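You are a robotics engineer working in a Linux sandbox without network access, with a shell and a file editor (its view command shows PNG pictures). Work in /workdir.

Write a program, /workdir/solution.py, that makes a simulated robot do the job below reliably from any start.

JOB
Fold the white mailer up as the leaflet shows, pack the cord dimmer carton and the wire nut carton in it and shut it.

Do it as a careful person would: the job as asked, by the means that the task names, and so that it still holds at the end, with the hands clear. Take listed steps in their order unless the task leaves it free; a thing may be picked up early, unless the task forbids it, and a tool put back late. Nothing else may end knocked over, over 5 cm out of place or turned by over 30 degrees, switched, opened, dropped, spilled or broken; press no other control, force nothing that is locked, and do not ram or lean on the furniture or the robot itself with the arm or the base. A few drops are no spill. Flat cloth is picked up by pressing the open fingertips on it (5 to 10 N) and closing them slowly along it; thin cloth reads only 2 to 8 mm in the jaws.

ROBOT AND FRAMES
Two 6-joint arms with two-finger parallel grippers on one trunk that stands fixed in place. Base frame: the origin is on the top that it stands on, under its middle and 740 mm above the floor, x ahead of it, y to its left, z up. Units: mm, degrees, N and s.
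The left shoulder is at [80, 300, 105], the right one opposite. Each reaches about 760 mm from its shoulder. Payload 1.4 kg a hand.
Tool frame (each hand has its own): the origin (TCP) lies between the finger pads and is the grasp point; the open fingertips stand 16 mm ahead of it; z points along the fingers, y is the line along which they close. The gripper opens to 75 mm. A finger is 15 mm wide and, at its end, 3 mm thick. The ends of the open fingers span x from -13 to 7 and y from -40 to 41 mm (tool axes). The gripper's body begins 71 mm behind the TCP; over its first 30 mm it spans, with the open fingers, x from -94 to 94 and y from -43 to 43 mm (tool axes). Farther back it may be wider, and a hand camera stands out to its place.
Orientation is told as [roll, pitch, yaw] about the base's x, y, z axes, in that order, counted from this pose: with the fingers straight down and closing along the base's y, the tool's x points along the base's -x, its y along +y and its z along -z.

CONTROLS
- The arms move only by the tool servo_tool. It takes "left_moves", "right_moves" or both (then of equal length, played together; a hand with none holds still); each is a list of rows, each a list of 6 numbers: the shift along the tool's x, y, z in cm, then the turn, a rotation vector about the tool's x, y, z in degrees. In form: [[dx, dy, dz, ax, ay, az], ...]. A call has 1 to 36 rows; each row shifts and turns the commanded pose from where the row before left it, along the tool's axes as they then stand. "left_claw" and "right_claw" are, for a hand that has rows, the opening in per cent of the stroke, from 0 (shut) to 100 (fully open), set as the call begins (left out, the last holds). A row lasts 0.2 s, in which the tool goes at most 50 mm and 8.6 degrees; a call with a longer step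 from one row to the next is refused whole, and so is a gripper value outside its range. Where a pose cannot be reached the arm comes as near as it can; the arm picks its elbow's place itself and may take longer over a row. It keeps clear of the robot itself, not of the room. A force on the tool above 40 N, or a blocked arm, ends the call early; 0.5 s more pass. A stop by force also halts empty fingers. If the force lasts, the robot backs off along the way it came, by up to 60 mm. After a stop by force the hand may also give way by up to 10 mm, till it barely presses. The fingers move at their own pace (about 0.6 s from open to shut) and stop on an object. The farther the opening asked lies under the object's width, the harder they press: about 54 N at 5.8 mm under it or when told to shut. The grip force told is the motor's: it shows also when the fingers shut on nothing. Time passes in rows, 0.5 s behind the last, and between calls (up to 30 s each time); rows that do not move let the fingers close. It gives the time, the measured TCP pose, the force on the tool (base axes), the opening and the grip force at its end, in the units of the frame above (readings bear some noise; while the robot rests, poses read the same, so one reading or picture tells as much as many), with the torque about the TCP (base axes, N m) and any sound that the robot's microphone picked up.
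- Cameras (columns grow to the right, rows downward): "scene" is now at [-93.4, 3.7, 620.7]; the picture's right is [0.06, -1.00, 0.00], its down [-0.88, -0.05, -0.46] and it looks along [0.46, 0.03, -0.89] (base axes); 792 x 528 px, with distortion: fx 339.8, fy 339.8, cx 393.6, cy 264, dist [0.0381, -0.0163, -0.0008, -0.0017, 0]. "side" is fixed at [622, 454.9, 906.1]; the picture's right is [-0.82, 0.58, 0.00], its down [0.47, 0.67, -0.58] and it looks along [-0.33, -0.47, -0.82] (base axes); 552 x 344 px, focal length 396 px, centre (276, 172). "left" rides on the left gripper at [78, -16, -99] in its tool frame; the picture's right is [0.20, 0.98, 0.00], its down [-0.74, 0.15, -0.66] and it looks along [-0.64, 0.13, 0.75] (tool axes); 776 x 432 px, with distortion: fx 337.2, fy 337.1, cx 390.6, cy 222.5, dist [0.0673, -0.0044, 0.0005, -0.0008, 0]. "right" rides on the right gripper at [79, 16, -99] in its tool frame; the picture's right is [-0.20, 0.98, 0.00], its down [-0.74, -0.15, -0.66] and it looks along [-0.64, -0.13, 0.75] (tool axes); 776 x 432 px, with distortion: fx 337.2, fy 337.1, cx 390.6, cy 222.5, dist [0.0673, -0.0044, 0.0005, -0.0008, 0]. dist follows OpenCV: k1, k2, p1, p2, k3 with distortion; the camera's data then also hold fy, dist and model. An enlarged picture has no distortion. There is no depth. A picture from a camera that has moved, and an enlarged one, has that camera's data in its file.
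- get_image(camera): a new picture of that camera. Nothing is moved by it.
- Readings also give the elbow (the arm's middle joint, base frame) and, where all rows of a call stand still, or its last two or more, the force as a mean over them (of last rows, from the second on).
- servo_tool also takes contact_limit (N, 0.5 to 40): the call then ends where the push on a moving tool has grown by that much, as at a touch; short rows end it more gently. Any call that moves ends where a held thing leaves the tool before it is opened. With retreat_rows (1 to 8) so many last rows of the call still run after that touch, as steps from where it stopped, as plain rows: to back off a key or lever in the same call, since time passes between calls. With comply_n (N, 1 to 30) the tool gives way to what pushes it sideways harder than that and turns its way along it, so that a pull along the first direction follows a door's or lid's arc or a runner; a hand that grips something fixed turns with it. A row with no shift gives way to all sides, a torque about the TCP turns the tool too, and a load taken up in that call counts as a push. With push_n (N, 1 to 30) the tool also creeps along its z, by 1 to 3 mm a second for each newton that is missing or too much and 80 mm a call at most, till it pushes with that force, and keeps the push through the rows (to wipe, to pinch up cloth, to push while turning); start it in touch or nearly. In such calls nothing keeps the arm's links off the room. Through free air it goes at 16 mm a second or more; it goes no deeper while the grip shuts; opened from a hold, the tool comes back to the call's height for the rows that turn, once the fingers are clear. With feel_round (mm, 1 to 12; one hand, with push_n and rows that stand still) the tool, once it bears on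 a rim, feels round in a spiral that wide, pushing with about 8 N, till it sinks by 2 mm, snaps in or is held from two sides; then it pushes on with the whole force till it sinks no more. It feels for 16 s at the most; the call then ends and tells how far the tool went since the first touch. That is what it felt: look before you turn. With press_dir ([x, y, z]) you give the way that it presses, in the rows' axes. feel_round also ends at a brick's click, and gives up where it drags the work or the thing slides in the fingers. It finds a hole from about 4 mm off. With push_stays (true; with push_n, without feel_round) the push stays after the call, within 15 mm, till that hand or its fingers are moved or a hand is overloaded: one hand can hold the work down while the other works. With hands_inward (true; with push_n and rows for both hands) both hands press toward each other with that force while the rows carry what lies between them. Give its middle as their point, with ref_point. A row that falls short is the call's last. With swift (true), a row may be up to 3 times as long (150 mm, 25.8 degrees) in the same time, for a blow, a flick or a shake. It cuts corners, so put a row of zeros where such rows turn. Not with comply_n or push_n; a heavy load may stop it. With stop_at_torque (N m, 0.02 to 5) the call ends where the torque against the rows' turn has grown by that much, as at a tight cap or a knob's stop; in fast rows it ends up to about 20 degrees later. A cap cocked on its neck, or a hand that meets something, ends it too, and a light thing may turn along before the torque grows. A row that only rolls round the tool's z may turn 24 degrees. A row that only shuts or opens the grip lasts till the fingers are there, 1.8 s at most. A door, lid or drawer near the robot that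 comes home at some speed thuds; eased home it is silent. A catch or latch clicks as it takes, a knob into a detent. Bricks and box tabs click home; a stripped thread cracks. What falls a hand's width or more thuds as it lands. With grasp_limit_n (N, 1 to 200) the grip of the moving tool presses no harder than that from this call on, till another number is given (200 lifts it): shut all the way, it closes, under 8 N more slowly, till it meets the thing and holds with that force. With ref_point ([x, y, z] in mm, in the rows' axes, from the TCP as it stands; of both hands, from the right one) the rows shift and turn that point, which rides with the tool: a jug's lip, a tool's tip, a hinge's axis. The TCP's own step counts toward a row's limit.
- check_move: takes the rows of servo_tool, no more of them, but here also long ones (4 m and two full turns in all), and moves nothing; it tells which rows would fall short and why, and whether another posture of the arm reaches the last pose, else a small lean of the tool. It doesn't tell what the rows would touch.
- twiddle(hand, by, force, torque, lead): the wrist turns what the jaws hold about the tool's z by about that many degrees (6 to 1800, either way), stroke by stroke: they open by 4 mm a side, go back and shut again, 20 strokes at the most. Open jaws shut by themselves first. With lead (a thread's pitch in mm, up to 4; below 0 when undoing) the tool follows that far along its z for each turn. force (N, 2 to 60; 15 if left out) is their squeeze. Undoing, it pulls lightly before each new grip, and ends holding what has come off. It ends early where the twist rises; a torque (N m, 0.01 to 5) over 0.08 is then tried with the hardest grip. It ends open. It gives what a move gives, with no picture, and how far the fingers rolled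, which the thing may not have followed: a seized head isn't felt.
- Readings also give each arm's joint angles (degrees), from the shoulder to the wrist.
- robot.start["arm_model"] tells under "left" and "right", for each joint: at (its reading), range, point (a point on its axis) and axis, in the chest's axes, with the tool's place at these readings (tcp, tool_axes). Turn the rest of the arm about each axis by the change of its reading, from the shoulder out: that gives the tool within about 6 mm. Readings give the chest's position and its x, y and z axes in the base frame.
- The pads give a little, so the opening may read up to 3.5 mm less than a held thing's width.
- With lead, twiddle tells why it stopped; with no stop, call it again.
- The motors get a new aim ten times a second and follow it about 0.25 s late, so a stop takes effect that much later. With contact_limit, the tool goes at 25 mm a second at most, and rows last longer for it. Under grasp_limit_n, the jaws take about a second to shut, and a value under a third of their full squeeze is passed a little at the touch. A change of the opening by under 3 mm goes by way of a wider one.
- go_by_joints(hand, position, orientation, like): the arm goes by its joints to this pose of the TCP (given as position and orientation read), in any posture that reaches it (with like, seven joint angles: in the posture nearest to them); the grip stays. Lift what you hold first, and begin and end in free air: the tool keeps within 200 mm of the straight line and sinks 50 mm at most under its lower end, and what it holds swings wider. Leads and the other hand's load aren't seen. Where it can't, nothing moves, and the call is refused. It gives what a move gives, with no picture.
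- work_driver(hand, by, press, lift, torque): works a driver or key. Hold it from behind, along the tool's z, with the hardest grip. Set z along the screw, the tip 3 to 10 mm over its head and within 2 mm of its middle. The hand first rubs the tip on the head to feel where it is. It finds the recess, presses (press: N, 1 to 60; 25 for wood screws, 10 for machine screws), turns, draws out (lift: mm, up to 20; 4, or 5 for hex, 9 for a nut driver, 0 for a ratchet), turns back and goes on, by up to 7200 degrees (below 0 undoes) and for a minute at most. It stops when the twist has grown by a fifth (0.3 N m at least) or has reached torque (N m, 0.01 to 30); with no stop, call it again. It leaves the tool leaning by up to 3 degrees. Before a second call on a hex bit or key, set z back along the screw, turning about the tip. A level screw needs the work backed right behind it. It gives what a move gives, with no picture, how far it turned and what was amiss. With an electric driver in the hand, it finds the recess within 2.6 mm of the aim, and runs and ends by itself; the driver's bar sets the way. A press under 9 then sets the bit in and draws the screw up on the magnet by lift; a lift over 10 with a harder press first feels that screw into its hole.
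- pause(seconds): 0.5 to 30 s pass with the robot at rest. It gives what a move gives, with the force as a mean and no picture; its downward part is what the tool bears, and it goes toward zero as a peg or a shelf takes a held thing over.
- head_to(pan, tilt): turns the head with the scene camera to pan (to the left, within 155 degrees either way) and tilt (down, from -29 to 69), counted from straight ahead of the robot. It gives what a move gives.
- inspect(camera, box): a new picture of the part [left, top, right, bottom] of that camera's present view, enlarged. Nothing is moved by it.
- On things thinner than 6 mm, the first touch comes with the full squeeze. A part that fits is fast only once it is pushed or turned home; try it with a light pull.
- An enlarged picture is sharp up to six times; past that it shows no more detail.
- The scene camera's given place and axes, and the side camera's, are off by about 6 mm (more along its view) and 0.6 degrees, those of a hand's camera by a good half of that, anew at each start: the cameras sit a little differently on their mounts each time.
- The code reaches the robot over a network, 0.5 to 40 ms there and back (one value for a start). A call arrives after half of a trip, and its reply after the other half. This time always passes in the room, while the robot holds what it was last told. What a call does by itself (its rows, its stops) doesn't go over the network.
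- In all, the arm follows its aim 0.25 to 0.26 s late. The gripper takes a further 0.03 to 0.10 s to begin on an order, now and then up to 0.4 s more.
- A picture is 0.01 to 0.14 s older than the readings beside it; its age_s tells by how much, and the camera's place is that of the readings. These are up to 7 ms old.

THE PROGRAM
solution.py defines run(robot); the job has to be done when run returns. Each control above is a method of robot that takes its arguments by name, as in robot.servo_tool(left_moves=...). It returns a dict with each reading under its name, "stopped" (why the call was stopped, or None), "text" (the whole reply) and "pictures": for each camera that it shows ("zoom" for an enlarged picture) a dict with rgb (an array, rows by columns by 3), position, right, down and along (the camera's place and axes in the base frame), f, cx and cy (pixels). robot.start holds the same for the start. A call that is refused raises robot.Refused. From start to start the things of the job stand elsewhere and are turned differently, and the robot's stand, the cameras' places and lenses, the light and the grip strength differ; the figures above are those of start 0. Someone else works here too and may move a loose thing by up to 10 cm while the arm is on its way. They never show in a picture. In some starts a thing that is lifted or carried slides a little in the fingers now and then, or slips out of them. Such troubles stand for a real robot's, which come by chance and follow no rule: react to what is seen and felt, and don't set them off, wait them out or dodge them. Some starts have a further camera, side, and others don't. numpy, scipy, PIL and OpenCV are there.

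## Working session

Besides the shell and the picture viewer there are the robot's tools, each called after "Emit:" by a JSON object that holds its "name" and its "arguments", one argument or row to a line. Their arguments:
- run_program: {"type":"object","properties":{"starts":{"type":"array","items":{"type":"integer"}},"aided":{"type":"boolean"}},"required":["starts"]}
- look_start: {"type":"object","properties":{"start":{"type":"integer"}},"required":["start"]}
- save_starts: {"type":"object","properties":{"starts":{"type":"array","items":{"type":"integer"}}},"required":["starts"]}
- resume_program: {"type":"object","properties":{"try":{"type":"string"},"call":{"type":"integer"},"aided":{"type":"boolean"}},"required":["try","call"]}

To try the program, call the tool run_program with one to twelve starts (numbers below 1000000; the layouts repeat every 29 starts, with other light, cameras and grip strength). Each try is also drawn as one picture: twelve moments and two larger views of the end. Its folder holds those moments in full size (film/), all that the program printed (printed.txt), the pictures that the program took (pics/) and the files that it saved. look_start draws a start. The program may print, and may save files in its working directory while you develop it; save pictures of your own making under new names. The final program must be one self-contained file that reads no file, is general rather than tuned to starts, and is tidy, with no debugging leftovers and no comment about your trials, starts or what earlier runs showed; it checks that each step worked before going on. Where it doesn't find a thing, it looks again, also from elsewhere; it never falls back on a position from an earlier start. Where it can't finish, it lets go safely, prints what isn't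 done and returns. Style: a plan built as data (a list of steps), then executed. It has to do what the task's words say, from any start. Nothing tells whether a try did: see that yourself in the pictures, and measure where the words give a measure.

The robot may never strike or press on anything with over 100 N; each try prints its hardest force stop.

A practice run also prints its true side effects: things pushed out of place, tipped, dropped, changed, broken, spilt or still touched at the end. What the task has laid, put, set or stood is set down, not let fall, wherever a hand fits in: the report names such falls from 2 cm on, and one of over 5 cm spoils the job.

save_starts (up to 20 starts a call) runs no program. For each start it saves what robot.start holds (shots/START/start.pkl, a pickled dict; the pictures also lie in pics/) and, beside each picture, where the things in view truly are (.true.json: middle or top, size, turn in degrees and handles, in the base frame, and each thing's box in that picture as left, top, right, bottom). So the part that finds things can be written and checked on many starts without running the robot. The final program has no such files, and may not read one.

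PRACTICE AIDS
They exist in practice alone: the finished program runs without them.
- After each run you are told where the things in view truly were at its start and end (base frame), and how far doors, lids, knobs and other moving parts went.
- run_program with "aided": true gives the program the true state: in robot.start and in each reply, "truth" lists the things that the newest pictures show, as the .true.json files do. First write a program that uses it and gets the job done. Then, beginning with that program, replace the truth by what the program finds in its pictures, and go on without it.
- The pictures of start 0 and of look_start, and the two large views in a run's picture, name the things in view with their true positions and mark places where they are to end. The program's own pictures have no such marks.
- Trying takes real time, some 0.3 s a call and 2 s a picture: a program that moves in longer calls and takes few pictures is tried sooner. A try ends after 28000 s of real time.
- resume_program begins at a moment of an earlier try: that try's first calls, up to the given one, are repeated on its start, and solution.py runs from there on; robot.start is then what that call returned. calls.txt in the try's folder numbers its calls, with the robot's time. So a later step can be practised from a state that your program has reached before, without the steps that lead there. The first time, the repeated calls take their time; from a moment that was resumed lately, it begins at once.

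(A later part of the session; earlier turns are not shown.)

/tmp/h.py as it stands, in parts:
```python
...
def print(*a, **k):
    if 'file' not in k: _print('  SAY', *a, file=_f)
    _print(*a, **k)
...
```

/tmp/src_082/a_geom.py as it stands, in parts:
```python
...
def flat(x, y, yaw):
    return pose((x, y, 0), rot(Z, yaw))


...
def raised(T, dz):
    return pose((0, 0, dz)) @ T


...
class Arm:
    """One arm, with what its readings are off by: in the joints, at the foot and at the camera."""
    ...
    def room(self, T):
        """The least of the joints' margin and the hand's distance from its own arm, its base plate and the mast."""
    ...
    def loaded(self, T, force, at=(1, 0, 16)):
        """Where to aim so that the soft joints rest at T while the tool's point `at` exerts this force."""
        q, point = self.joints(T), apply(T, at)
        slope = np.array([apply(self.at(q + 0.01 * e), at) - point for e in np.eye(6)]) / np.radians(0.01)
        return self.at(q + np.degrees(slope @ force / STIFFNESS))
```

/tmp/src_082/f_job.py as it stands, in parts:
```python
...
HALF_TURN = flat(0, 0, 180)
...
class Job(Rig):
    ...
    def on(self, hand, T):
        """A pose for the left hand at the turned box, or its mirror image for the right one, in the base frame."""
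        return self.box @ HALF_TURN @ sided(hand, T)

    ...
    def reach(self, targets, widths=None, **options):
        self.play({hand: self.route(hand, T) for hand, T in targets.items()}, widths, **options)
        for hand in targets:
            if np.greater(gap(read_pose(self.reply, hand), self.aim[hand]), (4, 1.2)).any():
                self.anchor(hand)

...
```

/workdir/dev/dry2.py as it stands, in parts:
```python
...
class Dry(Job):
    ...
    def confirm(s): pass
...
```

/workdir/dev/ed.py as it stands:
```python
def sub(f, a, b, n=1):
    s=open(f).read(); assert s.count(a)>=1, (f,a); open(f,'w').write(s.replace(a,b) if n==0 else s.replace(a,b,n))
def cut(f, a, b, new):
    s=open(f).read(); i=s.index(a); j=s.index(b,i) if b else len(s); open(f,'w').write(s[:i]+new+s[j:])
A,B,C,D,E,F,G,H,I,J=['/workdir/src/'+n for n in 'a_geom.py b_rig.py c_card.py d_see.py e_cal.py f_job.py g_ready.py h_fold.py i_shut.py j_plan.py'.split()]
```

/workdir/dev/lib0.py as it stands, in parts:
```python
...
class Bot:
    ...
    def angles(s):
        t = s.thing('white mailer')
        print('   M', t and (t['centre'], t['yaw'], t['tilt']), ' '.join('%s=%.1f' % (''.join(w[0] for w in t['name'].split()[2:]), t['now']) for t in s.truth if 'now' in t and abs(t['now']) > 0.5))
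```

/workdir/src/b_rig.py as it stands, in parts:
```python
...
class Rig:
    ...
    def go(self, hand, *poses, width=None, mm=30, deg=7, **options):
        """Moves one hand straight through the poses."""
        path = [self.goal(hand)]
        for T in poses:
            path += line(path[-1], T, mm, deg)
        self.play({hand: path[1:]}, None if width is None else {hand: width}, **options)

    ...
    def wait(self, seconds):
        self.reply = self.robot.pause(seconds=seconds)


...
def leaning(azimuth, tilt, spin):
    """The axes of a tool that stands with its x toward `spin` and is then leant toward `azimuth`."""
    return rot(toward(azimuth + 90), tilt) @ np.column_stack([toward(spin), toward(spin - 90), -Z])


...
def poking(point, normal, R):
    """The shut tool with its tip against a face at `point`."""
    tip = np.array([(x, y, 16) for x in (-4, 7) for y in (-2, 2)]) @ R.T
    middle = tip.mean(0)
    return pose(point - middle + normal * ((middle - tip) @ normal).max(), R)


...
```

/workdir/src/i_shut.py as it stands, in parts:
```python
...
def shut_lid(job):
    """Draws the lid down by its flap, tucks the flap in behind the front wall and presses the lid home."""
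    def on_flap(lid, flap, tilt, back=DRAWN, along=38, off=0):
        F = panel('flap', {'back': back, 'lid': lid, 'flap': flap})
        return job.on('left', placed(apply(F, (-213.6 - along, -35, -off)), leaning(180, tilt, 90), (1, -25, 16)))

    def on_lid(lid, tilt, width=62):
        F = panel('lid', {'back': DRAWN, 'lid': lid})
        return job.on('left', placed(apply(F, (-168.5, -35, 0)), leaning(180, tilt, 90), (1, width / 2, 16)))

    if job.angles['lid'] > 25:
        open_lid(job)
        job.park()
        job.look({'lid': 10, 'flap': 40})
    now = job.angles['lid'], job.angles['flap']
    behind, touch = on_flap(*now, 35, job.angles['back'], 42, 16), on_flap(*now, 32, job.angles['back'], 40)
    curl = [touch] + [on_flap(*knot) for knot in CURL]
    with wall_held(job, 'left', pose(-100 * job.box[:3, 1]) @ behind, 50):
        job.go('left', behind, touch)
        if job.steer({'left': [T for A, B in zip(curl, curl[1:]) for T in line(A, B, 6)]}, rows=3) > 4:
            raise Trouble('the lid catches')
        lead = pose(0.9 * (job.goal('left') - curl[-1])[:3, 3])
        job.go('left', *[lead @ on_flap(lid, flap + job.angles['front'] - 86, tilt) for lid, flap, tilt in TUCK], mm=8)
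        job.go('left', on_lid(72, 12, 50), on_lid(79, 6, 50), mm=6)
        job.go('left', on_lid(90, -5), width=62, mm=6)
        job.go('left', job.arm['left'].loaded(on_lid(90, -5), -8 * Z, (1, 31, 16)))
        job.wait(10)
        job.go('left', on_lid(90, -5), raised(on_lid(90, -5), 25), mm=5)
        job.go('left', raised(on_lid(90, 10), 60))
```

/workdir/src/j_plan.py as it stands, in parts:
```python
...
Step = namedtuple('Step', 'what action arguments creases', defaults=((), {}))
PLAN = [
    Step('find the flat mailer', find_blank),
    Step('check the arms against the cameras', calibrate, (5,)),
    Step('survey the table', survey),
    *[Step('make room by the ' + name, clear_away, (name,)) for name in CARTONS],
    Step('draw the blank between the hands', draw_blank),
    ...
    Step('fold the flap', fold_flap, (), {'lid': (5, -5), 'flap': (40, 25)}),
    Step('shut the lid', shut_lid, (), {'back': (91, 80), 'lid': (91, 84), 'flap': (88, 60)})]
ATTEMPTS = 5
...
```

```bash
cd /workdir && python3 - <<'E'
exec(open('dev/ed.py').read())
sub(I,"loaded(on_lid(90, -5), -8 * Z, (1, 31, 16))","loaded(on_lid(90, -5), -13 * Z, (1, 31, 16))")
s=open(I).read()
s=s.rstrip('\n')+'''


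def press_lid(job):
    """Presses the lid down once more if it stands proud."""
    if job.angles['lid'] > 88.5:
        return
    T = job.on('left', poking((-30, 0, 65), Z, leaning(120, 15, 120)))
    job.reach({'left': raised(T, 65)}, {'left': 0})
    job.confirm()
    job.go('left', raised(T, 30), T, job.arm['left'].loaded(T, -13 * Z), mm=8)
    job.wait(10)
    job.go('left', T, raised(T, 65), mm=12)
'''
open(I,'w').write(s)
sub(J,"""{'back': (91, 80), 'lid': (91, 84), 'flap': (88, 60)})]""","""{'back': (91, 80), 'lid': (91, 72), 'flap': (88, 60)}),
    Step('press the lid home', press_lid, (), {'lid': (91, 85)})]""")
E
cat dev/dry2.py | head -80
```

```text
# kinematic dry run of the whole plan on layouts: python3 dev/dry2.py [upto] layouts...
import sys, traceback
exec(open('/workdir/dev/L.py').read())
class Fake:
    class Refused(Exception): pass
    def __init__(s, start):
        s.T = {h: read_pose(start, h) for h in SIDE}; s.w = {h: 75 for h in SIDE}; s.t = 0; s.n = 0; s.start = s.rep(); s.held = 2.2; s.track = []
    def rep(s):
        r = dict(t=s.t, stopped=None, text='click')
        for h, T in s.T.items():
            r[h + '_position'] = T[:3, 3]; r[h + '_orientation'] = Rotation.from_matrix(T[:3, :3] @ np.diag([-1., 1, -1])).as_euler('xyz', degrees=True)
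            r[h + '_width'] = s.w[h]; r[h + '_joint angles'] = [0] * 7; r[h + '_ft_force'] = np.zeros(3); r[h + '_grasp_force'] = 57
        return r
    def servo_tool(s, **k):
        for h in s.T:
            if h + '_claw' in k: s.w[h] = max(s.held, k[h + '_claw'] * .75)
            for row in k.get(h + '_moves', []):
                assert np.linalg.norm(row[:3]) <= 5.001 and np.linalg.norm(row[3:]) <= 8.601, ('row too long', row)
                s.T[h] = s.T[h] @ twist(np.array(row) * [10, 10, 10, 1, 1, 1]); s.track.append((h, s.T[h], s.w[h], s.step))
        s.t += .5 + .2 * max(len(k.get(h + '_moves', [])) for h in s.T); s.n += 1
        return s.rep()
    def pause(s, seconds): s.t += seconds; return s.rep()
    def go_by_joints(s, **k): return s.rep()
    def check_move(s, **k):
        h = list(k)[0][:-6]; T = s.T[h]; arm = Arm(h); m = 99
        for row in k[h + '_moves']: T = T @ twist(np.array(row) * [10, 10, 10, 1, 1, 1]); m = min(m, arm.room(arm.true(T)))
        return dict(text='every row' if m > -3 else 'would fall short')
    def head_to(s, **k): return s.rep()
_pk = Counter()
def packed(job, name): _pk[name] += 1; job.robot.held = 2.2; return _pk[name] % 2 == 0
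_ld = Arm.loaded
def _loaded(s, T, *a): s.last = T, _ld(s, T, *a); return s.last[1]
Arm.loaded = _loaded
class Dry(Job):
    def now(s, h):
        T = super().now(h); L = getattr(s.arm[h], 'last', None)
        return L[0] if L and gap(T, L[1])[0] < 1 else T
    def view(s, *a, **k): return None
    def look(s, expected=()): dict.update(s.angles, expected)
    def confirm(s): pass
    def close_view(s): return None
    def find_carton(s, name): s.park(0); return s.C[name]
    def map_table(s, v): pass
    def spot(s, view, name, guess, radius): s.robot.held = CARTONS[name].size[1]; s.cur = name; return guess
    def grip(s, hand, width, force=200, rows=3):
        if force == 13: s.robot.held = 68
        super().grip(hand, width, force, rows)
        if width > 50 and getattr(s, 'cur', None) and s.goal(hand)[2, 3] < 40:
            s.C[s.cur] = level(s.goal(hand) @ pose((0,0,16))); print('   put', s.cur[:4], s.C[s.cur][:2, 3].round(), round(yaw_of(s.C[s.cur]))); s.cur = None
        if force != 22: s.robot.held = 2.2
    def play(s, paths, *a, **k):
        for h, p in paths.items():
            m = [min(s.arm[h].margin(T), s.arm[h].room(T) + 8) for T in p]; i = int(np.argmin(m))
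            if m[i] < 2.5:
                fr = [f for f in traceback.extract_stack() if f.name not in ('go', 'travel', 'go_both', 'grip', 'play', 'reach', 'steer')][-1]
                print('   margin %.1f room %.0f' % (s.arm[h].margin(p[i]), s.arm[h].room(p[i])), h, i, len(p), s.arm[h].joints(p[i]).round(), fr.name, fr.lineno)
        return super().play(paths, *a, **k)
def dry(i, steps, verbose=False):
    start = pickle.load(open('/workdir/shots/%d/start.pkl' % i, 'rb')); T = truth(i); f = Fake(start); job = Dry(f)
    t = T['white mailer']; job.box = flat(*t['centre'][:2], t['yaw'] - 90)
    job.C = {n: flat(*T[n]['centre'][:2], T[n]['yaw']) for n in CARTONS}
    yy, xx = np.mgrid[:301, :301] * 5. - 750; xx += 150
    v = View(start['pictures']['scene'], start); Job.map_table(job, v)
    col = np.nonzero(job.table_top()[:, 150])[0].min(); row = np.nonzero(job.table_top()[130])[0].max()
    top = (xx <= xx[0, row]) & (yy >= yy[min(col, np.nonzero(job.table_top()[:, 120])[0].min()), 0]) & (xx > -100); job.bare |= top & ~job.seen & (np.hypot(xx - 60, abs(yy) - 300) > 150) & (yy < 400)
    print('layout', i, job.box[:2, 3], round(yaw_of(job.box)), [C[:2, 3] for C in job.C.values()])
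    for step in steps:
        if step.action in (calibrate, find_blank): continue
        f.step = step.what; t0, c0 = f.t, time.time()
        try: perform(job, step)
        except Exception as e:
            print('   FAILED', step.what, repr(e))
            if not isinstance(e, (Stuck, Trouble)): traceback.print_exc()
            break
        if verbose or time.time() - c0 > 8: print('  %-45s %4.0f s  (cpu %.1f)' % (step.what, f.t - t0, time.time() - c0))
    return f
if __name__ == '__main__':
    if sys.argv[1] == 'all':
        f = dry(int(sys.argv[2]), PLAN[:17] + [Step('x', lambda j: j.look({'left outer': 51, 'left top': 46, 'left inner': 62, 'right outer': 51, 'right top': 46, 'right inner': 62}))] + PLAN[15:] + [Step('x', lambda j: j.look({'lid': 54, 'flap': 40, 'back': 91})), PLAN[-1]], True); print(f.t, f.n); pickle.dump(f.track, open('/tmp/track.pkl', 'wb'))
    else:
```

```bash
cd /workdir && cat > dev/pl.py <<'E'
exec(open('/workdir/dev/L.py').read())
a=Arm('left')
for bx in (245,265,285,305):
  for by in (-20,0,20):
    box=flat(bx,by,180)
    o=[]
    for R in [(120,15,120),(150,10,120),(180,10,90),(120,20,150),(135,12,135)]:
        T=box@HALF_TURN@poking((-30,0,65),Z,leaning(*R))
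        o.append([round(a.room(P)) for P in (raised(T,65),T,a.loaded(T,-13*Z))])
    print(bx,by,o)
E
python3 dev/pl.py; cat > dev/always.py <<'E'
_press = press_lid
def _always(job):
    job.angles['lid'] = min(job.angles['lid'], 88.4); _press(job)
PLAN[-1] = PLAN[-1]._replace(action=_always)
E
```

```text
245 -20 [[20, 35, 34], [11, 26, 26], [6, 21, 22], [28, 42, 40], [16, 30, 30]]
245 0 [[21, 36, 35], [13, 27, 28], [8, 23, 24], [28, 43, 40], [17, 32, 31]]
245 20 [[22, 37, 35], [14, 29, 29], [10, 24, 26], [28, 43, 40], [18, 32, 32]]
265 -20 [[20, 35, 33], [11, 26, 26], [6, 21, 22], [27, 42, 39], [15, 30, 29]]
265 0 [[21, 36, 34], [12, 27, 28], [8, 23, 24], [28, 43, 40], [16, 31, 31]]
265 20 [[21, 36, 35], [14, 28, 29], [10, 24, 26], [28, 43, 40], [17, 32, 32]]
285 -20 [[19, 34, 33], [10, 25, 25], [5, 20, 22], [27, 42, 39], [14, 29, 29]]
285 0 [[20, 35, 34], [12, 27, 27], [8, 23, 24], [27, 42, 40], [16, 31, 30]]
285 20 [[21, 36, 35], [13, 28, 28], [10, 24, 25], [28, 42, 40], [17, 32, 31]]
305 -20 [[18, 33, 32], [9, 24, 24], [4, 20, 21], [26, 41, 38], [13, 28, 28]]
305 0 [[19, 34, 33], [11, 26, 26], [7, 22, 23], [27, 41, 39], [15, 30, 29]]
305 20 [[20, 35, 34], [13, 28, 28], [9, 24, 25], [27, 42, 39], [16, 31, 31]]
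```

```bash
cd /workdir && sed -i 's/leaning(120, 15, 120)/leaning(120, 20, 150)/' src/i_shut.py && ./mk.sh src/*.py dev/h.py dev/always.py
```

```text
(no output)
```

Emit:
{"name": "run_program", "arguments": {
  "starts": [210,212,213,214,215,216,217,218,219,220,221,222],
  "aided": true
}}

```text
start 210: the program ran to its end; ended at 792 s after 426 calls; force stops 0; side effects: none; picture: runs/088_start210/film.png
truly, at the start (base frame, mm): white mailer middle [182.0, 76.0, 2.0], turned 110.0 degrees; cord dimmer carton middle [128.0, 428.0, 9.0], turned 136.0 degrees; white mailer inside top [178.0, 75.0, 3.0], turned 110.0 degrees; wire nut carton middle [297.0, -189.0, 9.0], turned -60.0 degrees; yellow t-shirt middle [0.0, 628.0, 35.0], its own corners (two of the hem, then the upper outer ends) [[27.0, 586.0, 1.0], [-10.0, 626.0, 1.0], [27.0, 741.0, 1.0], [36.0, 658.0, 1.0]], the middle of its top edge [21.0, 660.0, 58.0], 16% lying open; white mailer left inner wall middle [246.0, -101.0, 2.0], turned to -0.0 degrees (shut 90.0, open 0.0); white mailer left wall top middle [234.0, -69.0, 2.0], turned to -0.0 degrees (shut 90.0, open 0.0); white mailer right inner wall middle [119.0, 254.0, 2.0], turned to -0.0 degrees (shut 90.0, open 0.0); white link lead middle [52.0, 875.0, 3.0]; blue link lead middle [-48.0, 850.0, 2.0]; white mailer left outer wall middle [223.0, -37.0, 2.0], turned to -0.0 degrees (shut 90.0, open 0.0); white mailer left front ear middle [295.0, 3.0, 2.0], turned to -0.0 degrees (shut 90.0, open 0.0); white mailer right wall top middle [130.0, 222.0, 2.0], turned to -0.0 degrees (shut 90.0, open 0.0); white mailer left back ear middle [142.0, -52.0, 2.0], turned to 0.0 degrees (shut 90.0, open 0.0); white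 mailer right outer wall middle [142.0, 189.0, 2.0], turned to -0.0 degrees (shut 90.0, open 0.0); white mailer right front ear middle [223.0, 205.0, 2.0], turned to -0.0 degrees (shut 90.0, open 0.0)
truly, at the end (base frame, mm): white mailer middle [297.0, 2.0, 2.0], turned -91.0 degrees; cord dimmer carton middle [295.0, 2.0, 12.0], turned -91.0 degrees; white mailer inside top [301.0, 2.0, 3.0], turned -91.0 degrees; wire nut carton middle [293.0, 2.0, 30.0], turned 89.0 degrees; white mailer left wall top middle [298.0, 87.0, 65.0], turned to 90.3 degrees (shut 90.0, open 0.0); white mailer right wall top middle [296.0, -84.0, 64.0], turned to 94.9 degrees (shut 90.0, open 0.0); white mailer left outer wall middle [298.0, 90.0, 33.0], turned to 89.6 degrees (shut 90.0, open 0.0); white mailer left front ear middle [268.0, 87.0, 32.0], turned to 89.4 degrees (shut 90.0, open 0.0); white mailer right outer wall middle [296.0, -87.0, 33.0], turned to 89.6 degrees (shut 90.0, open 0.0); white mailer left inner wall middle [298.0, 83.0, 34.0], turned to 89.0 degrees (shut 90.0, open 0.0); white mailer right front ear middle [266.0, -83.0, 32.0], turned to 89.4 degrees (shut 90.0, open 0.0); white mailer left lid wing middle [299.0, 78.0, 39.0], turned to 90.2 degrees (shut 90.0, open 0.0); white mailer left back ear middle [326.0, 86.0, 31.0], turned to 89.5 degrees (shut 90.0, open 0.0); white mailer right inner wall middle [296.0, -80.0, 33.0], turned to 84.4 degrees (shut 90.0, open 0.0); white mailer right lid wing middle [298.0, -75.0, 39.0], turned to 90.6 degrees (shut 90.0, open 0.0); white mailer right back ear middle [324.0, -84.0, 31.0], turned to 89.5 degrees (shut 90.0, open 0.0)
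truly, parts that move: white mailer left inner wall turns from 90 (shut) to 0 (open) degrees: -0 at the start, -0 to 111.9 on the way, 89 at the end; white mailer left wall top turns from 90 (shut) to 0 (open) degrees: -0 at the start, -0.8 to 98.2 on the way, 90.3 at the end; white mailer right inner wall turns from 90 (shut) to 0 (open) degrees: -0 at the start, -0 to 110.1 on the way, 84.4 at the end; white mailer left outer wall turns from 90 (shut) to 0 (open) degrees: -0 at the start, -3.5 to 90.4 on the way, 89.6 at the end; white mailer left front ear turns from 90 (shut) to 0 (open) degrees: -0 at the start, -52.8 to 148.4 on the way, 89.4 at the end; white mailer right wall top turns from 90 (shut) to 0 (open) degrees: -0 at the start, -0.7 to 99.1 on the way, 94.9 at the end; white mailer left back ear turns from 90 (shut) to 0 (open) degrees: 0 at the start, -0.2 to 146.2 on the way, 89.5 at the end; white mailer right outer wall turns from 90 (shut) to 0 (open) degrees: -0 at the start, -4.7 to 90.4 on the way, 89.6 at the end
The mailer is folded, packed and shut.

start 212: the program ran to its end; ended at 781 s after 419 calls; force stops 0; side effects: none; picture: runs/088_start212/film.png
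truly, at the start (base frame, mm): white mailer middle [219.0, 157.0, 2.0], turned 76.0 degrees; cord dimmer carton middle [123.0, 517.0, 9.0], turned 40.0 degrees; white mailer inside top [215.0, 158.0, 3.0], turned 76.0 degrees; wire nut carton middle [137.0, -177.0, 9.0], turned 100.0 degrees; white mailer right front ear middle [324.0, 241.0, 2.0], turned to -0.0 degrees (shut 90.0, open 0.0); white mailer right inner wall middle [266.0, 340.0, 2.0], turned to -0.0 degrees (shut 90.0, open 0.0); white mailer right wall top middle [257.0, 307.0, 2.0], turned to -0.0 degrees (shut 90.0, open 0.0); white mailer right outer wall middle [249.0, 273.0, 2.0], turned to -0.0 degrees (shut 90.0, open 0.0); white mailer front wall middle [299.0, 136.0, 2.0], turned to 0.0 degrees (shut 90.0, open 0.0); white mailer right back ear middle [166.0, 281.0, 2.0], turned to 0.0 degrees (shut 90.0, open 0.0); white mailer back wall middle [138.0, 177.0, 2.0], turned to -0.0 degrees (shut 90.0, open 0.0); white mailer left front ear middle [271.0, 32.0, 2.0], turned to -0.0 degrees (shut 90.0, open 0.0); white mailer right lid wing middle [84.0, 294.0, 2.0], turned to 0.0 degrees (shut 90.0, open 0.0); white mailer left outer wall middle [189.0, 40.0, 2.0], turned to -0.0 degrees (shut 90.0, open 0.0); white mailer lid middle [59.0, 197.0, 2.0], turned to -0.0 degrees (shut 90.0, open 0.0); white mailer left inner wall middle [172.0, -26.0, 2.0], turned to -0.0 degrees (shut 90.0, open 0.0)
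truly, at the end (base frame, mm): white mailer middle [272.0, -2.0, 2.0], turned -90.0 degrees; cord dimmer carton middle [271.0, -2.0, 12.0], turned -91.0 degrees; white mailer inside top [276.0, -2.0, 3.0], turned -90.0 degrees; wire nut carton middle [267.0, -1.0, 30.0], turned 89.0 degrees; white mailer right wall top middle [272.0, -88.0, 64.0], turned to 94.9 degrees (shut 90.0, open 0.0); white mailer left wall top middle [272.0, 83.0, 64.0], turned to 92.1 degrees (shut 90.0, open 0.0); white mailer right outer wall middle [272.0, -91.0, 33.0], turned to 89.6 degrees (shut 90.0, open 0.0); white mailer left outer wall middle [272.0, 86.0, 33.0], turned to 89.5 degrees (shut 90.0, open 0.0); white mailer right front ear middle [241.0, -87.0, 33.0], turned to 89.4 degrees (shut 90.0, open 0.0); white mailer right back ear middle [301.0, -88.0, 32.0], turned to 89.4 degrees (shut 90.0, open 0.0); white mailer right inner wall middle [272.0, -84.0, 33.0], turned to 84.5 degrees (shut 90.0, open 0.0); white mailer right lid wing middle [275.0, -79.0, 39.0], turned to 90.2 degrees (shut 90.0, open 0.0); white mailer left front ear middle [241.0, 83.0, 33.0], turned to 89.4 degrees (shut 90.0, open 0.0); white mailer left back ear middle [301.0, 83.0, 32.0], turned to 89.4 degrees (shut 90.0, open 0.0); white mailer left inner wall middle [272.0, 79.0, 34.0], turned to 87.3 degrees (shut 90.0, open 0.0); white mailer left lid wing middle [275.0, 74.0, 39.0], turned to 91.2 degrees (shut 90.0, open 0.0)
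truly, parts that move: white mailer right front ear turns from 90 (shut) to 0 (open) degrees: -0 at the start, -36.2 to 148.9 on the way, 89.4 at the end; white mailer right inner wall turns from 90 (shut) to 0 (open) degrees: -0 at the start, -0 to 114 on the way, 84.5 at the end; white mailer right wall top turns from 90 (shut) to 0 (open) degrees: -0 at the start, -1 to 98.1 on the way, 94.9 at the end; white mailer right outer wall turns from 90 (shut) to 0 (open) degrees: -0 at the start, -4.2 to 90.4 on the way, 89.6 at the end; white mailer front wall turns from 90 (shut) to 0 (open) degrees: 0 at the start, -27.1 to 150.5 on the way, 86.7 at the end; white mailer right back ear turns from 90 (shut) to 0 (open) degrees: 0 at the start, 0 to 149.6 on the way, 89.4 at the end; white mailer back wall turns from 90 (shut) to 0 (open) degrees: -0 at the start, -0 to 138.2 on the way, 89.6 at the end; white mailer left front ear turns from 90 (shut) to 0 (open) degrees: -0 at the start, -36.2 to 148.9 on the way, 89.4 at the end
The mailer is folded, packed and shut.

start 213: the program ran to its end; ended at 758 s after 409 calls; force stops 0; side effects: none; picture: runs/088_start213/film.png
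truly, at the start (base frame, mm): white mailer middle [248.0, 226.0, 2.0], turned 107.0 degrees; cord dimmer carton middle [95.0, 529.0, 9.0], turned -2.0 degrees; white mailer inside top [244.0, 225.0, 3.0], turned 107.0 degrees; wire nut carton middle [146.0, -73.0, 9.0], turned -99.0 degrees; white mailer front wall middle [327.0, 250.0, 2.0], turned to 0.0 degrees (shut 90.0, open 0.0); white mailer right front ear middle [294.0, 353.0, 2.0], turned to -0.0 degrees (shut 90.0, open 0.0); white mailer left front ear middle [357.0, 147.0, 2.0], turned to -0.0 degrees (shut 90.0, open 0.0); white mailer right outer wall middle [213.0, 341.0, 2.0], turned to -0.0 degrees (shut 90.0, open 0.0); white mailer right wall top middle [203.0, 374.0, 2.0], turned to -0.0 degrees (shut 90.0, open 0.0); white mailer left outer wall middle [283.0, 111.0, 2.0], turned to -0.0 degrees (shut 90.0, open 0.0); white mailer right inner wall middle [193.0, 407.0, 2.0], turned to -0.0 degrees (shut 90.0, open 0.0); white mailer left wall top middle [293.0, 78.0, 2.0], turned to -0.0 degrees (shut 90.0, open 0.0); white mailer back wall middle [168.0, 202.0, 2.0], turned to -0.0 degrees (shut 90.0, open 0.0); white mailer right back ear middle [138.0, 305.0, 2.0], turned to 0.0 degrees (shut 90.0, open 0.0); white mailer left inner wall middle [303.0, 46.0, 2.0], turned to -0.0 degrees (shut 90.0, open 0.0); white mailer left back ear middle [201.0, 100.0, 2.0], turned to 0.0 degrees (shut 90.0, open 0.0)
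truly, at the end (base frame, mm): white mailer middle [290.0, -3.0, 2.0], turned -91.0 degrees; cord dimmer carton middle [285.0, -7.0, 12.0], turned -91.0 degrees; white mailer inside top [294.0, -4.0, 3.0], turned -91.0 degrees; wire nut carton middle [288.0, -4.0, 30.0], turned -90.0 degrees; white mailer right wall top middle [288.0, -89.0, 64.0], turned to 94.2 degrees (shut 90.0, open 0.0); white mailer left wall top middle [291.0, 82.0, 64.0], turned to 92.3 degrees (shut 90.0, open 0.0); white mailer right outer wall middle [288.0, -92.0, 33.0], turned to 89.6 degrees (shut 90.0, open 0.0); white mailer right front ear middle [257.0, -88.0, 33.0], turned to 89.4 degrees (shut 90.0, open 0.0); white mailer left outer wall middle [292.0, 85.0, 33.0], turned to 89.6 degrees (shut 90.0, open 0.0); white mailer left front ear middle [260.0, 82.0, 33.0], turned to 89.4 degrees (shut 90.0, open 0.0); white mailer right inner wall middle [289.0, -85.0, 33.0], turned to 85.1 degrees (shut 90.0, open 0.0); white mailer right lid wing middle [290.0, -80.0, 39.0], turned to 90.9 degrees (shut 90.0, open 0.0); white mailer left inner wall middle [291.0, 78.0, 34.0], turned to 87.1 degrees (shut 90.0, open 0.0); white mailer right back ear middle [317.0, -89.0, 31.0], turned to 89.5 degrees (shut 90.0, open 0.0); white mailer left lid wing middle [293.0, 73.0, 39.0], turned to 90.4 degrees (shut 90.0, open 0.0); white mailer left back ear middle [320.0, 81.0, 31.0], turned to 89.5 degrees (shut 90.0, open 0.0)
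truly, parts that move: white mailer front wall turns from 90 (shut) to 0 (open) degrees: 0 at the start, -27.2 to 149.1 on the way, 85.7 at the end; white mailer right front ear turns from 90 (shut) to 0 (open) degrees: -0 at the start, -29.8 to 148.7 on the way, 89.4 at the end; white mailer left front ear turns from 90 (shut) to 0 (open) degrees: -0 at the start, -29.8 to 148.6 on the way, 89.4 at the end; white mailer right outer wall turns from 90 (shut) to 0 (open) degrees: -0 at the start, -3.5 to 90.4 on the way, 89.6 at the end; white mailer right wall top turns from 90 (shut) to 0 (open) degrees: -0 at the start, -0.8 to 99 on the way, 94.2 at the end; white mailer left outer wall turns from 90 (shut) to 0 (open) degrees: -0 at the start, -0.8 to 90.4 on the way, 89.6 at the end; white mailer right inner wall turns from 90 (shut) to 0 (open) degrees: -0 at the start, -0 to 111.5 on the way, 85.1 at the end; white mailer left wall top turns from 90 (shut) to 0 (open) degrees: -0 at the start, -0.7 to 98.8 on the way, 92.3 at the end
The mailer is folded, packed and shut.

start 214: the program ran to its end; ended at 767 s after 408 calls; force stops 0; side effects: none; picture: runs/088_start214/film.png
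truly, at the start (base frame, mm): white mailer middle [235.0, 112.0, 2.0], turned 106.0 degrees; cord dimmer carton middle [197.0, 456.0, 9.0], turned 62.0 degrees; white mailer inside top [231.0, 110.0, 3.0], turned 106.0 degrees; wire nut carton middle [151.0, -174.0, 9.0], turned 1.0 degrees; yellow t-shirt middle [0.0, 678.0, 35.0], its own corners (two of the hem, then the upper outer ends) [[27.0, 636.0, 1.0], [-10.0, 676.0, 1.0], [27.0, 791.0, 1.0], [36.0, 708.0, 1.0]], the middle of its top edge [21.0, 710.0, 58.0], 16% lying open; white mailer right inner wall middle [181.0, 293.0, 2.0], turned to -0.0 degrees (shut 90.0, open 0.0); white mailer left inner wall middle [288.0, -70.0, 2.0], turned to -0.0 degrees (shut 90.0, open 0.0); white mailer right wall top middle [191.0, 260.0, 2.0], turned to -0.0 degrees (shut 90.0, open 0.0); white mailer left wall top middle [278.0, -37.0, 2.0], turned to -0.0 degrees (shut 90.0, open 0.0); white mailer right outer wall middle [201.0, 227.0, 2.0], turned to -0.0 degrees (shut 90.0, open 0.0); white mailer right front ear middle [282.0, 238.0, 2.0], turned to -0.0 degrees (shut 90.0, open 0.0); white mailer left outer wall middle [268.0, -4.0, 2.0], turned to -0.0 degrees (shut 90.0, open 0.0); white mailer left front ear middle [343.0, 31.0, 2.0], turned to -0.0 degrees (shut 90.0, open 0.0); white mailer right back ear middle [126.0, 192.0, 2.0], turned to 0.0 degrees (shut 90.0, open 0.0); white mailer left back ear middle [187.0, -15.0, 2.0], turned to 0.0 degrees (shut 90.0, open 0.0); white mailer right lid wing middle [49.0, 161.0, 2.0], turned to 0.0 degrees (shut 90.0, open 0.0)
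truly, at the end (base frame, mm): white mailer middle [290.0, -3.0, 2.0], turned -90.0 degrees; cord dimmer carton middle [287.0, -5.0, 12.0], turned -90.0 degrees; white mailer inside top [294.0, -3.0, 3.0], turned -90.0 degrees; wire nut carton middle [286.0, -5.0, 30.0], turned 89.0 degrees; white mailer left wall top middle [290.0, 82.0, 64.0], turned to 91.1 degrees (shut 90.0, open 0.0); white mailer right wall top middle [290.0, -88.0, 64.0], turned to 94.6 degrees (shut 90.0, open 0.0); white mailer left outer wall middle [290.0, 86.0, 33.0], turned to 89.6 degrees (shut 90.0, open 0.0); white mailer right outer wall middle [290.0, -92.0, 33.0], turned to 89.6 degrees (shut 90.0, open 0.0); white mailer right front ear middle [260.0, -88.0, 33.0], turned to 89.4 degrees (shut 90.0, open 0.0); white mailer left front ear middle [259.0, 82.0, 33.0], turned to 89.4 degrees (shut 90.0, open 0.0); white mailer left inner wall middle [290.0, 78.0, 34.0], turned to 88.2 degrees (shut 90.0, open 0.0); white mailer right inner wall middle [290.0, -84.0, 33.0], turned to 84.7 degrees (shut 90.0, open 0.0); white mailer left lid wing middle [291.0, 74.0, 39.0], turned to 91.2 degrees (shut 90.0, open 0.0); white mailer right lid wing middle [292.0, -80.0, 39.0], turned to 91.1 degrees (shut 90.0, open 0.0); white mailer left back ear middle [318.0, 82.0, 31.0], turned to 89.5 degrees (shut 90.0, open 0.0); white mailer right back ear middle [319.0, -88.0, 31.0], turned to 89.5 degrees (shut 90.0, open 0.0)
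truly, parts that move: white mailer right inner wall turns from 90 (shut) to 0 (open) degrees: -0 at the start, -0 to 110.3 on the way, 84.7 at the end; white mailer left inner wall turns from 90 (shut) to 0 (open) degrees: -0 at the start, -0 to 109.9 on the way, 88.2 at the end; white mailer right wall top turns from 90 (shut) to 0 (open) degrees: -0 at the start, -0.6 to 97.9 on the way, 94.6 at the end; white mailer left wall top turns from 90 (shut) to 0 (open) degrees: -0 at the start, -0.7 to 98.9 on the way, 91.1 at the end; white mailer right outer wall turns from 90 (shut) to 0 (open) degrees: -0 at the start, -4.6 to 90.4 on the way, 89.6 at the end; white mailer right front ear turns from 90 (shut) to 0 (open) degrees: -0 at the start, -40.4 to 148.4 on the way, 89.4 at the end; white mailer left outer wall turns from 90 (shut) to 0 (open) degrees: -0 at the start, -1.1 to 90.4 on the way, 89.6 at the end; white mailer left front ear turns from 90 (shut) to 0 (open) degrees: -0 at the start, -40.4 to 148.6 on the way, 89.4 at the end
The mailer is folded, packed and shut.

start 215: the program ran to its end; ended at 807 s after 424 calls; force stops 0; side effects: none; picture: runs/088_start215/film.png
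truly, at the start (base frame, mm): white mailer middle [211.0, 200.0, 2.0], turned 70.0 degrees; cord dimmer carton middle [249.0, 598.0, 9.0], turned -29.0 degrees; white mailer inside top [207.0, 201.0, 3.0], turned 70.0 degrees; wire nut carton middle [15.0, -128.0, 9.0], turned 114.0 degrees; white mailer right front ear middle [323.0, 274.0, 2.0], turned to -0.0 degrees (shut 90.0, open 0.0); white mailer right wall top middle [263.0, 346.0, 2.0], turned to -0.0 degrees (shut 90.0, open 0.0); white mailer right inner wall middle [274.0, 378.0, 2.0], turned to -0.0 degrees (shut 90.0, open 0.0); white mailer right outer wall middle [251.0, 313.0, 2.0], turned to -0.0 degrees (shut 90.0, open 0.0); white mailer front wall middle [288.0, 172.0, 2.0], turned to 0.0 degrees (shut 90.0, open 0.0); white mailer right back ear middle [170.0, 328.0, 2.0], turned to 0.0 degrees (shut 90.0, open 0.0); white mailer left front ear middle [251.0, 71.0, 2.0], turned to -0.0 degrees (shut 90.0, open 0.0); white mailer back wall middle [132.0, 228.0, 2.0], turned to -0.0 degrees (shut 90.0, open 0.0); white mailer left outer wall middle [170.0, 87.0, 2.0], turned to -0.0 degrees (shut 90.0, open 0.0); white mailer right lid wing middle [89.0, 349.0, 2.0], turned to 0.0 degrees (shut 90.0, open 0.0); white mailer left wall top middle [158.0, 54.0, 2.0], turned to -0.0 degrees (shut 90.0, open 0.0); white mailer lid middle [56.0, 255.0, 2.0], turned to -0.0 degrees (shut 90.0, open 0.0)
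truly, at the end (base frame, mm): white mailer middle [293.0, 2.0, 2.0], turned -91.0 degrees; cord dimmer carton middle [292.0, 2.0, 12.0], turned 90.0 degrees; white mailer inside top [297.0, 2.0, 3.0], turned -91.0 degrees; wire nut carton middle [291.0, 2.0, 30.0], turned 89.0 degrees; white mailer left wall top middle [295.0, 88.0, 64.0], turned to 92.2 degrees (shut 90.0, open 0.0); white mailer right wall top middle [292.0, -83.0, 64.0], turned to 94.4 degrees (shut 90.0, open 0.0); white mailer left outer wall middle [295.0, 91.0, 33.0], turned to 89.6 degrees (shut 90.0, open 0.0); white mailer left front ear middle [264.0, 88.0, 33.0], turned to 89.4 degrees (shut 90.0, open 0.0); white mailer left inner wall middle [294.0, 84.0, 34.0], turned to 87.1 degrees (shut 90.0, open 0.0); white mailer right outer wall middle [292.0, -86.0, 33.0], turned to 89.6 degrees (shut 90.0, open 0.0); white mailer left lid wing middle [296.0, 79.0, 39.0], turned to 90.2 degrees (shut 90.0, open 0.0); white mailer left back ear middle [323.0, 87.0, 31.0], turned to 89.5 degrees (shut 90.0, open 0.0); white mailer right front ear middle [262.0, -82.0, 33.0], turned to 89.4 degrees (shut 90.0, open 0.0); white mailer right inner wall middle [292.0, -79.0, 33.0], turned to 85.0 degrees (shut 90.0, open 0.0); white mailer right lid wing middle [293.0, -74.0, 39.0], turned to 90.3 degrees (shut 90.0, open 0.0); white mailer right back ear middle [320.0, -83.0, 31.0], turned to 89.5 degrees (shut 90.0, open 0.0)
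truly, parts that move: white mailer right front ear turns from 90 (shut) to 0 (open) degrees: -0 at the start, -50.2 to 149 on the way, 89.4 at the end; white mailer right wall top turns from 90 (shut) to 0 (open) degrees: -0 at the start, -0.6 to 98.4 on the way, 94.4 at the end; white mailer right inner wall turns from 90 (shut) to 0 (open) degrees: -0 at the start, -0 to 111 on the way, 85 at the end; white mailer right outer wall turns from 90 (shut) to 0 (open) degrees: -0 at the start, -2.2 to 90.4 on the way, 89.6 at the end; white mailer front wall turns from 90 (shut) to 0 (open) degrees: 0 at the start, -22.4 to 154.2 on the way, 87.6 at the end; white mailer right back ear turns from 90 (shut) to 0 (open) degrees: 0 at the start, -0.1 to 148.1 on the way, 89.5 at the end; white mailer left front ear turns from 90 (shut) to 0 (open) degrees: -0 at the start, -50.2 to 148.8 on the way, 89.4 at the end; white mailer back wall turns from 90 (shut) to 0 (open) degrees: -0 at the start, -0 to 137.3 on the way, 91.2 at the end
The mailer is folded, packed and shut.

start 216: the program ran to its end; ended at 770 s after 409 calls; force stops 0; side effects: none; picture: runs/088_start216/film.png
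truly, at the start (base frame, mm): white mailer middle [189.0, 37.0, 2.0], turned 97.0 degrees; cord dimmer carton middle [259.0, 339.0, 9.0], turned -106.0 degrees; white mailer inside top [186.0, 36.0, 3.0], turned 97.0 degrees; wire nut carton middle [172.0, -449.0, 9.0], turned -173.0 degrees; white mailer right front ear middle [258.0, 153.0, 2.0], turned to -0.0 degrees (shut 90.0, open 0.0); white mailer right inner wall middle [168.0, 224.0, 2.0], turned to -0.0 degrees (shut 90.0, open 0.0); white mailer right wall top middle [172.0, 191.0, 2.0], turned to -0.0 degrees (shut 90.0, open 0.0); white mailer right outer wall middle [176.0, 156.0, 2.0], turned to -0.0 degrees (shut 90.0, open 0.0); white mailer front wall middle [272.0, 46.0, 2.0], turned to 0.0 degrees (shut 90.0, open 0.0); white mailer right back ear middle [96.0, 134.0, 2.0], turned to 0.0 degrees (shut 90.0, open 0.0); white mailer left front ear middle [283.0, -61.0, 2.0], turned to -0.0 degrees (shut 90.0, open 0.0); white mailer left inner wall middle [211.0, -151.0, 2.0], turned to -0.0 degrees (shut 90.0, open 0.0); white mailer back wall middle [107.0, 27.0, 2.0], turned to -0.0 degrees (shut 90.0, open 0.0); white mailer left wall top middle [207.0, -117.0, 2.0], turned to -0.0 degrees (shut 90.0, open 0.0); white mailer right lid wing middle [15.0, 118.0, 2.0], turned to 0.0 degrees (shut 90.0, open 0.0); white mailer left outer wall middle [203.0, -82.0, 2.0], turned to -0.0 degrees (shut 90.0, open 0.0)
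truly, at the end (base frame, mm): white mailer middle [293.0, -2.0, 2.0], turned -90.0 degrees; cord dimmer carton middle [290.0, -5.0, 12.0], turned 90.0 degrees; white mailer inside top [297.0, -2.0, 3.0], turned -90.0 degrees; wire nut carton middle [290.0, -1.0, 30.0], turned -90.0 degrees; white mailer right wall top middle [293.0, -87.0, 64.0], turned to 94.9 degrees (shut 90.0, open 0.0); white mailer left wall top middle [292.0, 83.0, 64.0], turned to 93.5 degrees (shut 90.0, open 0.0); white mailer right outer wall middle [293.0, -91.0, 33.0], turned to 89.6 degrees (shut 90.0, open 0.0); white mailer left outer wall middle [292.0, 86.0, 33.0], turned to 89.6 degrees (shut 90.0, open 0.0); white mailer right front ear middle [263.0, -87.0, 33.0], turned to 89.4 degrees (shut 90.0, open 0.0); white mailer left front ear middle [262.0, 83.0, 33.0], turned to 89.4 degrees (shut 90.0, open 0.0); white mailer right inner wall middle [293.0, -84.0, 33.0], turned to 84.5 degrees (shut 90.0, open 0.0); white mailer right lid wing middle [294.0, -79.0, 39.0], turned to 90.5 degrees (shut 90.0, open 0.0); white mailer left inner wall middle [292.0, 79.0, 33.0], turned to 85.9 degrees (shut 90.0, open 0.0); white mailer right back ear middle [321.0, -87.0, 31.0], turned to 89.5 degrees (shut 90.0, open 0.0); white mailer left lid wing middle [294.0, 74.0, 39.0], turned to 91.1 degrees (shut 90.0, open 0.0); white mailer left back ear middle [320.0, 83.0, 31.0], turned to 89.5 degrees (shut 90.0, open 0.0)
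truly, parts that move: white mailer right front ear turns from 90 (shut) to 0 (open) degrees: -0 at the start, -51.9 to 148.7 on the way, 89.4 at the end; white mailer right inner wall turns from 90 (shut) to 0 (open) degrees: -0 at the start, -0 to 111.7 on the way, 84.5 at the end; white mailer right wall top turns from 90 (shut) to 0 (open) degrees: -0 at the start, -0.7 to 98.5 on the way, 94.9 at the end; white mailer right outer wall turns from 90 (shut) to 0 (open) degrees: -0 at the start, -3.2 to 90.4 on the way, 89.6 at the end; white mailer front wall turns from 90 (shut) to 0 (open) degrees: 0 at the start, -23.6 to 154.7 on the way, 87.4 at the end; white mailer right back ear turns from 90 (shut) to 0 (open) degrees: 0 at the start, 0 to 150.9 on the way, 89.5 at the end; white mailer left front ear turns from 90 (shut) to 0 (open) degrees: -0 at the start, -51.9 to 148.7 on the way, 89.4 at the end; white mailer left inner wall turns from 90 (shut) to 0 (open) degrees: -0 at the start, -0 to 110.2 on the way, 85.9 at the end
The mailer is folded, packed and shut.

start 217: the program ran to its end; ended at 768 s after 408 calls; force stops 0; side effects: none; picture: runs/088_start217/film.png
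truly, at the start (base frame, mm): white mailer middle [244.0, 172.0, 2.0], turned 106.0 degrees; cord dimmer carton middle [138.0, 615.0, 9.0], turned -59.0 degrees; white mailer inside top [240.0, 171.0, 3.0], turned 106.0 degrees; wire nut carton middle [94.0, -107.0, 9.0], turned -158.0 degrees; white mailer right front ear middle [292.0, 298.0, 2.0], turned to -0.0 degrees (shut 90.0, open 0.0); white mailer front wall middle [324.0, 195.0, 2.0], turned to 0.0 degrees (shut 90.0, open 0.0); white mailer right outer wall middle [211.0, 287.0, 2.0], turned to -0.0 degrees (shut 90.0, open 0.0); white mailer right wall top middle [201.0, 320.0, 2.0], turned to -0.0 degrees (shut 90.0, open 0.0); white mailer left front ear middle [353.0, 91.0, 2.0], turned to -0.0 degrees (shut 90.0, open 0.0); white mailer right inner wall middle [191.0, 353.0, 2.0], turned to -0.0 degrees (shut 90.0, open 0.0); white mailer right back ear middle [136.0, 252.0, 2.0], turned to 0.0 degrees (shut 90.0, open 0.0); white mailer left outer wall middle [278.0, 57.0, 2.0], turned to -0.0 degrees (shut 90.0, open 0.0); white mailer back wall middle [164.0, 148.0, 2.0], turned to -0.0 degrees (shut 90.0, open 0.0); white mailer left wall top middle [288.0, 23.0, 2.0], turned to -0.0 degrees (shut 90.0, open 0.0); white mailer left inner wall middle [297.0, -9.0, 2.0], turned to -0.0 degrees (shut 90.0, open 0.0); white mailer left back ear middle [196.0, 46.0, 2.0], turned to 0.0 degrees (shut 90.0, open 0.0)
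truly, at the end (base frame, mm): white mailer middle [287.0, -6.0, 2.0], turned -90.0 degrees; cord dimmer carton middle [283.0, -5.0, 12.0], turned 90.0 degrees; white mailer inside top [291.0, -6.0, 3.0], turned -90.0 degrees; wire nut carton middle [283.0, -6.0, 30.0], turned 90.0 degrees; white mailer right wall top middle [287.0, -92.0, 64.0], turned to 94.4 degrees (shut 90.0, open 0.0); white mailer left wall top middle [287.0, 79.0, 64.0], turned to 91.1 degrees (shut 90.0, open 0.0); white mailer right outer wall middle [287.0, -95.0, 33.0], turned to 89.6 degrees (shut 90.0, open 0.0); white mailer right front ear middle [256.0, -91.0, 33.0], turned to 89.4 degrees (shut 90.0, open 0.0); white mailer left outer wall middle [287.0, 82.0, 33.0], turned to 89.6 degrees (shut 90.0, open 0.0); white mailer left front ear middle [256.0, 79.0, 33.0], turned to 89.4 degrees (shut 90.0, open 0.0); white mailer right inner wall middle [287.0, -88.0, 33.0], turned to 84.9 degrees (shut 90.0, open 0.0); white mailer right lid wing middle [288.0, -83.0, 39.0], turned to 90.6 degrees (shut 90.0, open 0.0); white mailer right back ear middle [315.0, -92.0, 31.0], turned to 89.5 degrees (shut 90.0, open 0.0); white mailer left inner wall middle [287.0, 75.0, 34.0], turned to 88.3 degrees (shut 90.0, open 0.0); white mailer left lid wing middle [289.0, 70.0, 39.0], turned to 90.7 degrees (shut 90.0, open 0.0); white mailer left back ear middle [315.0, 79.0, 31.0], turned to 89.5 degrees (shut 90.0, open 0.0)
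truly, parts that move: white mailer right front ear turns from 90 (shut) to 0 (open) degrees: -0 at the start, -33.3 to 147.8 on the way, 89.4 at the end; white mailer front wall turns from 90 (shut) to 0 (open) degrees: 0 at the start, -24.1 to 149.9 on the way, 85.7 at the end; white mailer right outer wall turns from 90 (shut) to 0 (open) degrees: -0 at the start, -4.7 to 90.4 on the way, 89.6 at the end; white mailer right wall top turns from 90 (shut) to 0 (open) degrees: -0 at the start, -0.6 to 98.1 on the way, 94.4 at the end; white mailer left front ear turns from 90 (shut) to 0 (open) degrees: -0 at the start, -33.3 to 149 on the way, 89.4 at the end; white mailer right inner wall turns from 90 (shut) to 0 (open) degrees: -0 at the start, -0 to 111.7 on the way, 84.9 at the end; white mailer right back ear turns from 90 (shut) to 0 (open) degrees: 0 at the start, 0 to 149.1 on the way, 89.5 at the end; white mailer left outer wall turns from 90 (shut) to 0 (open) degrees: -0 at the start, -2 to 90.4 on the way, 89.6 at the end
The mailer is folded, packed and shut.

start 218: the program ran to its end; ended at 775 s after 418 calls; force stops 0; side effects: none; picture: runs/088_start218/film.png
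truly, at the start (base frame, mm): white mailer middle [185.0, 115.0, 2.0], turned 97.0 degrees; cord dimmer carton middle [249.0, 452.0, 9.0], turned -180.0 degrees; white mailer inside top [181.0, 114.0, 3.0], turned 97.0 degrees; wire nut carton middle [162.0, -177.0, 9.0], turned 97.0 degrees; yellow t-shirt middle [0.0, 678.0, 35.0], its own corners (two of the hem, then the upper outer ends) [[27.0, 636.0, 1.0], [-10.0, 676.0, 1.0], [27.0, 791.0, 1.0], [36.0, 708.0, 1.0]], the middle of its top edge [21.0, 710.0, 58.0], 16% lying open; white mailer left inner wall middle [207.0, -73.0, 2.0], turned to -0.0 degrees (shut 90.0, open 0.0); white mailer right inner wall middle [163.0, 302.0, 2.0], turned to -0.0 degrees (shut 90.0, open 0.0); white mailer left wall top middle [203.0, -39.0, 2.0], turned to -0.0 degrees (shut 90.0, open 0.0); white mailer left front ear middle [279.0, 18.0, 2.0], turned to -0.0 degrees (shut 90.0, open 0.0); white mailer right wall top middle [167.0, 269.0, 2.0], turned to -0.0 degrees (shut 90.0, open 0.0); white mailer left outer wall middle [199.0, -4.0, 2.0], turned to -0.0 degrees (shut 90.0, open 0.0); white mailer right outer wall middle [171.0, 234.0, 2.0], turned to -0.0 degrees (shut 90.0, open 0.0); white mailer right front ear middle [254.0, 231.0, 2.0], turned to -0.0 degrees (shut 90.0, open 0.0); white mailer left back ear middle [117.0, -1.0, 2.0], turned to 0.0 degrees (shut 90.0, open 0.0); white mailer right back ear middle [92.0, 212.0, 2.0], turned to 0.0 degrees (shut 90.0, open 0.0)
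truly, at the end (base frame, mm): white mailer middle [306.0, -2.0, 2.0], turned -90.0 degrees; cord dimmer carton middle [302.0, -2.0, 12.0], turned 90.0 degrees; white mailer inside top [310.0, -2.0, 3.0], turned -90.0 degrees; wire nut carton middle [303.0, -2.0, 30.0], turned 90.0 degrees; white mailer right wall top middle [306.0, -87.0, 64.0], turned to 94.4 degrees (shut 90.0, open 0.0); white mailer left wall top middle [305.0, 84.0, 64.0], turned to 91.2 degrees (shut 90.0, open 0.0); white mailer right outer wall middle [306.0, -90.0, 33.0], turned to 89.6 degrees (shut 90.0, open 0.0); white mailer right front ear middle [276.0, -87.0, 33.0], turned to 89.4 degrees (shut 90.0, open 0.0); white mailer left outer wall middle [305.0, 87.0, 33.0], turned to 89.6 degrees (shut 90.0, open 0.0); white mailer left front ear middle [275.0, 83.0, 33.0], turned to 89.4 degrees (shut 90.0, open 0.0); white mailer right inner wall middle [306.0, -83.0, 33.0], turned to 84.9 degrees (shut 90.0, open 0.0); white mailer right lid wing middle [307.0, -78.0, 39.0], turned to 90.2 degrees (shut 90.0, open 0.0); white mailer right back ear middle [334.0, -87.0, 31.0], turned to 89.5 degrees (shut 90.0, open 0.0); white mailer left inner wall middle [305.0, 80.0, 34.0], turned to 88.2 degrees (shut 90.0, open 0.0); white mailer left lid wing middle [307.0, 75.0, 39.0], turned to 90.8 degrees (shut 90.0, open 0.0); white mailer left back ear middle [334.0, 84.0, 31.0], turned to 89.5 degrees (shut 90.0, open 0.0)
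truly, parts that move: white mailer left inner wall turns from 90 (shut) to 0 (open) degrees: -0 at the start, -0.1 to 111.1 on the way, 88.2 at the end; white mailer right inner wall turns from 90 (shut) to 0 (open) degrees: -0 at the start, -0 to 110 on the way, 84.9 at the end; white mailer left wall top turns from 90 (shut) to 0 (open) degrees: -0 at the start, -0.8 to 98.9 on the way, 91.2 at the end; white mailer left front ear turns from 90 (shut) to 0 (open) degrees: -0 at the start, -51.3 to 148.6 on the way, 89.4 at the end; white mailer right wall top turns from 90 (shut) to 0 (open) degrees: -0 at the start, -0.7 to 99 on the way, 94.4 at the end; white mailer left outer wall turns from 90 (shut) to 0 (open) degrees: -0 at the start, -2.2 to 90.4 on the way, 89.6 at the end; white mailer right outer wall turns from 90 (shut) to 0 (open) degrees: -0 at the start, -4.5 to 90.4 on the way, 89.6 at the end; white mailer right front ear turns from 90 (shut) to 0 (open) degrees: -0 at the start, -51.3 to 148.4 on the way, 89.4 at the end
The mailer is folded, packed and shut.

start 219: the program ran to its end; ended at 790 s after 413 calls; force stops 0; side effects: none; picture: runs/088_start219/film.png
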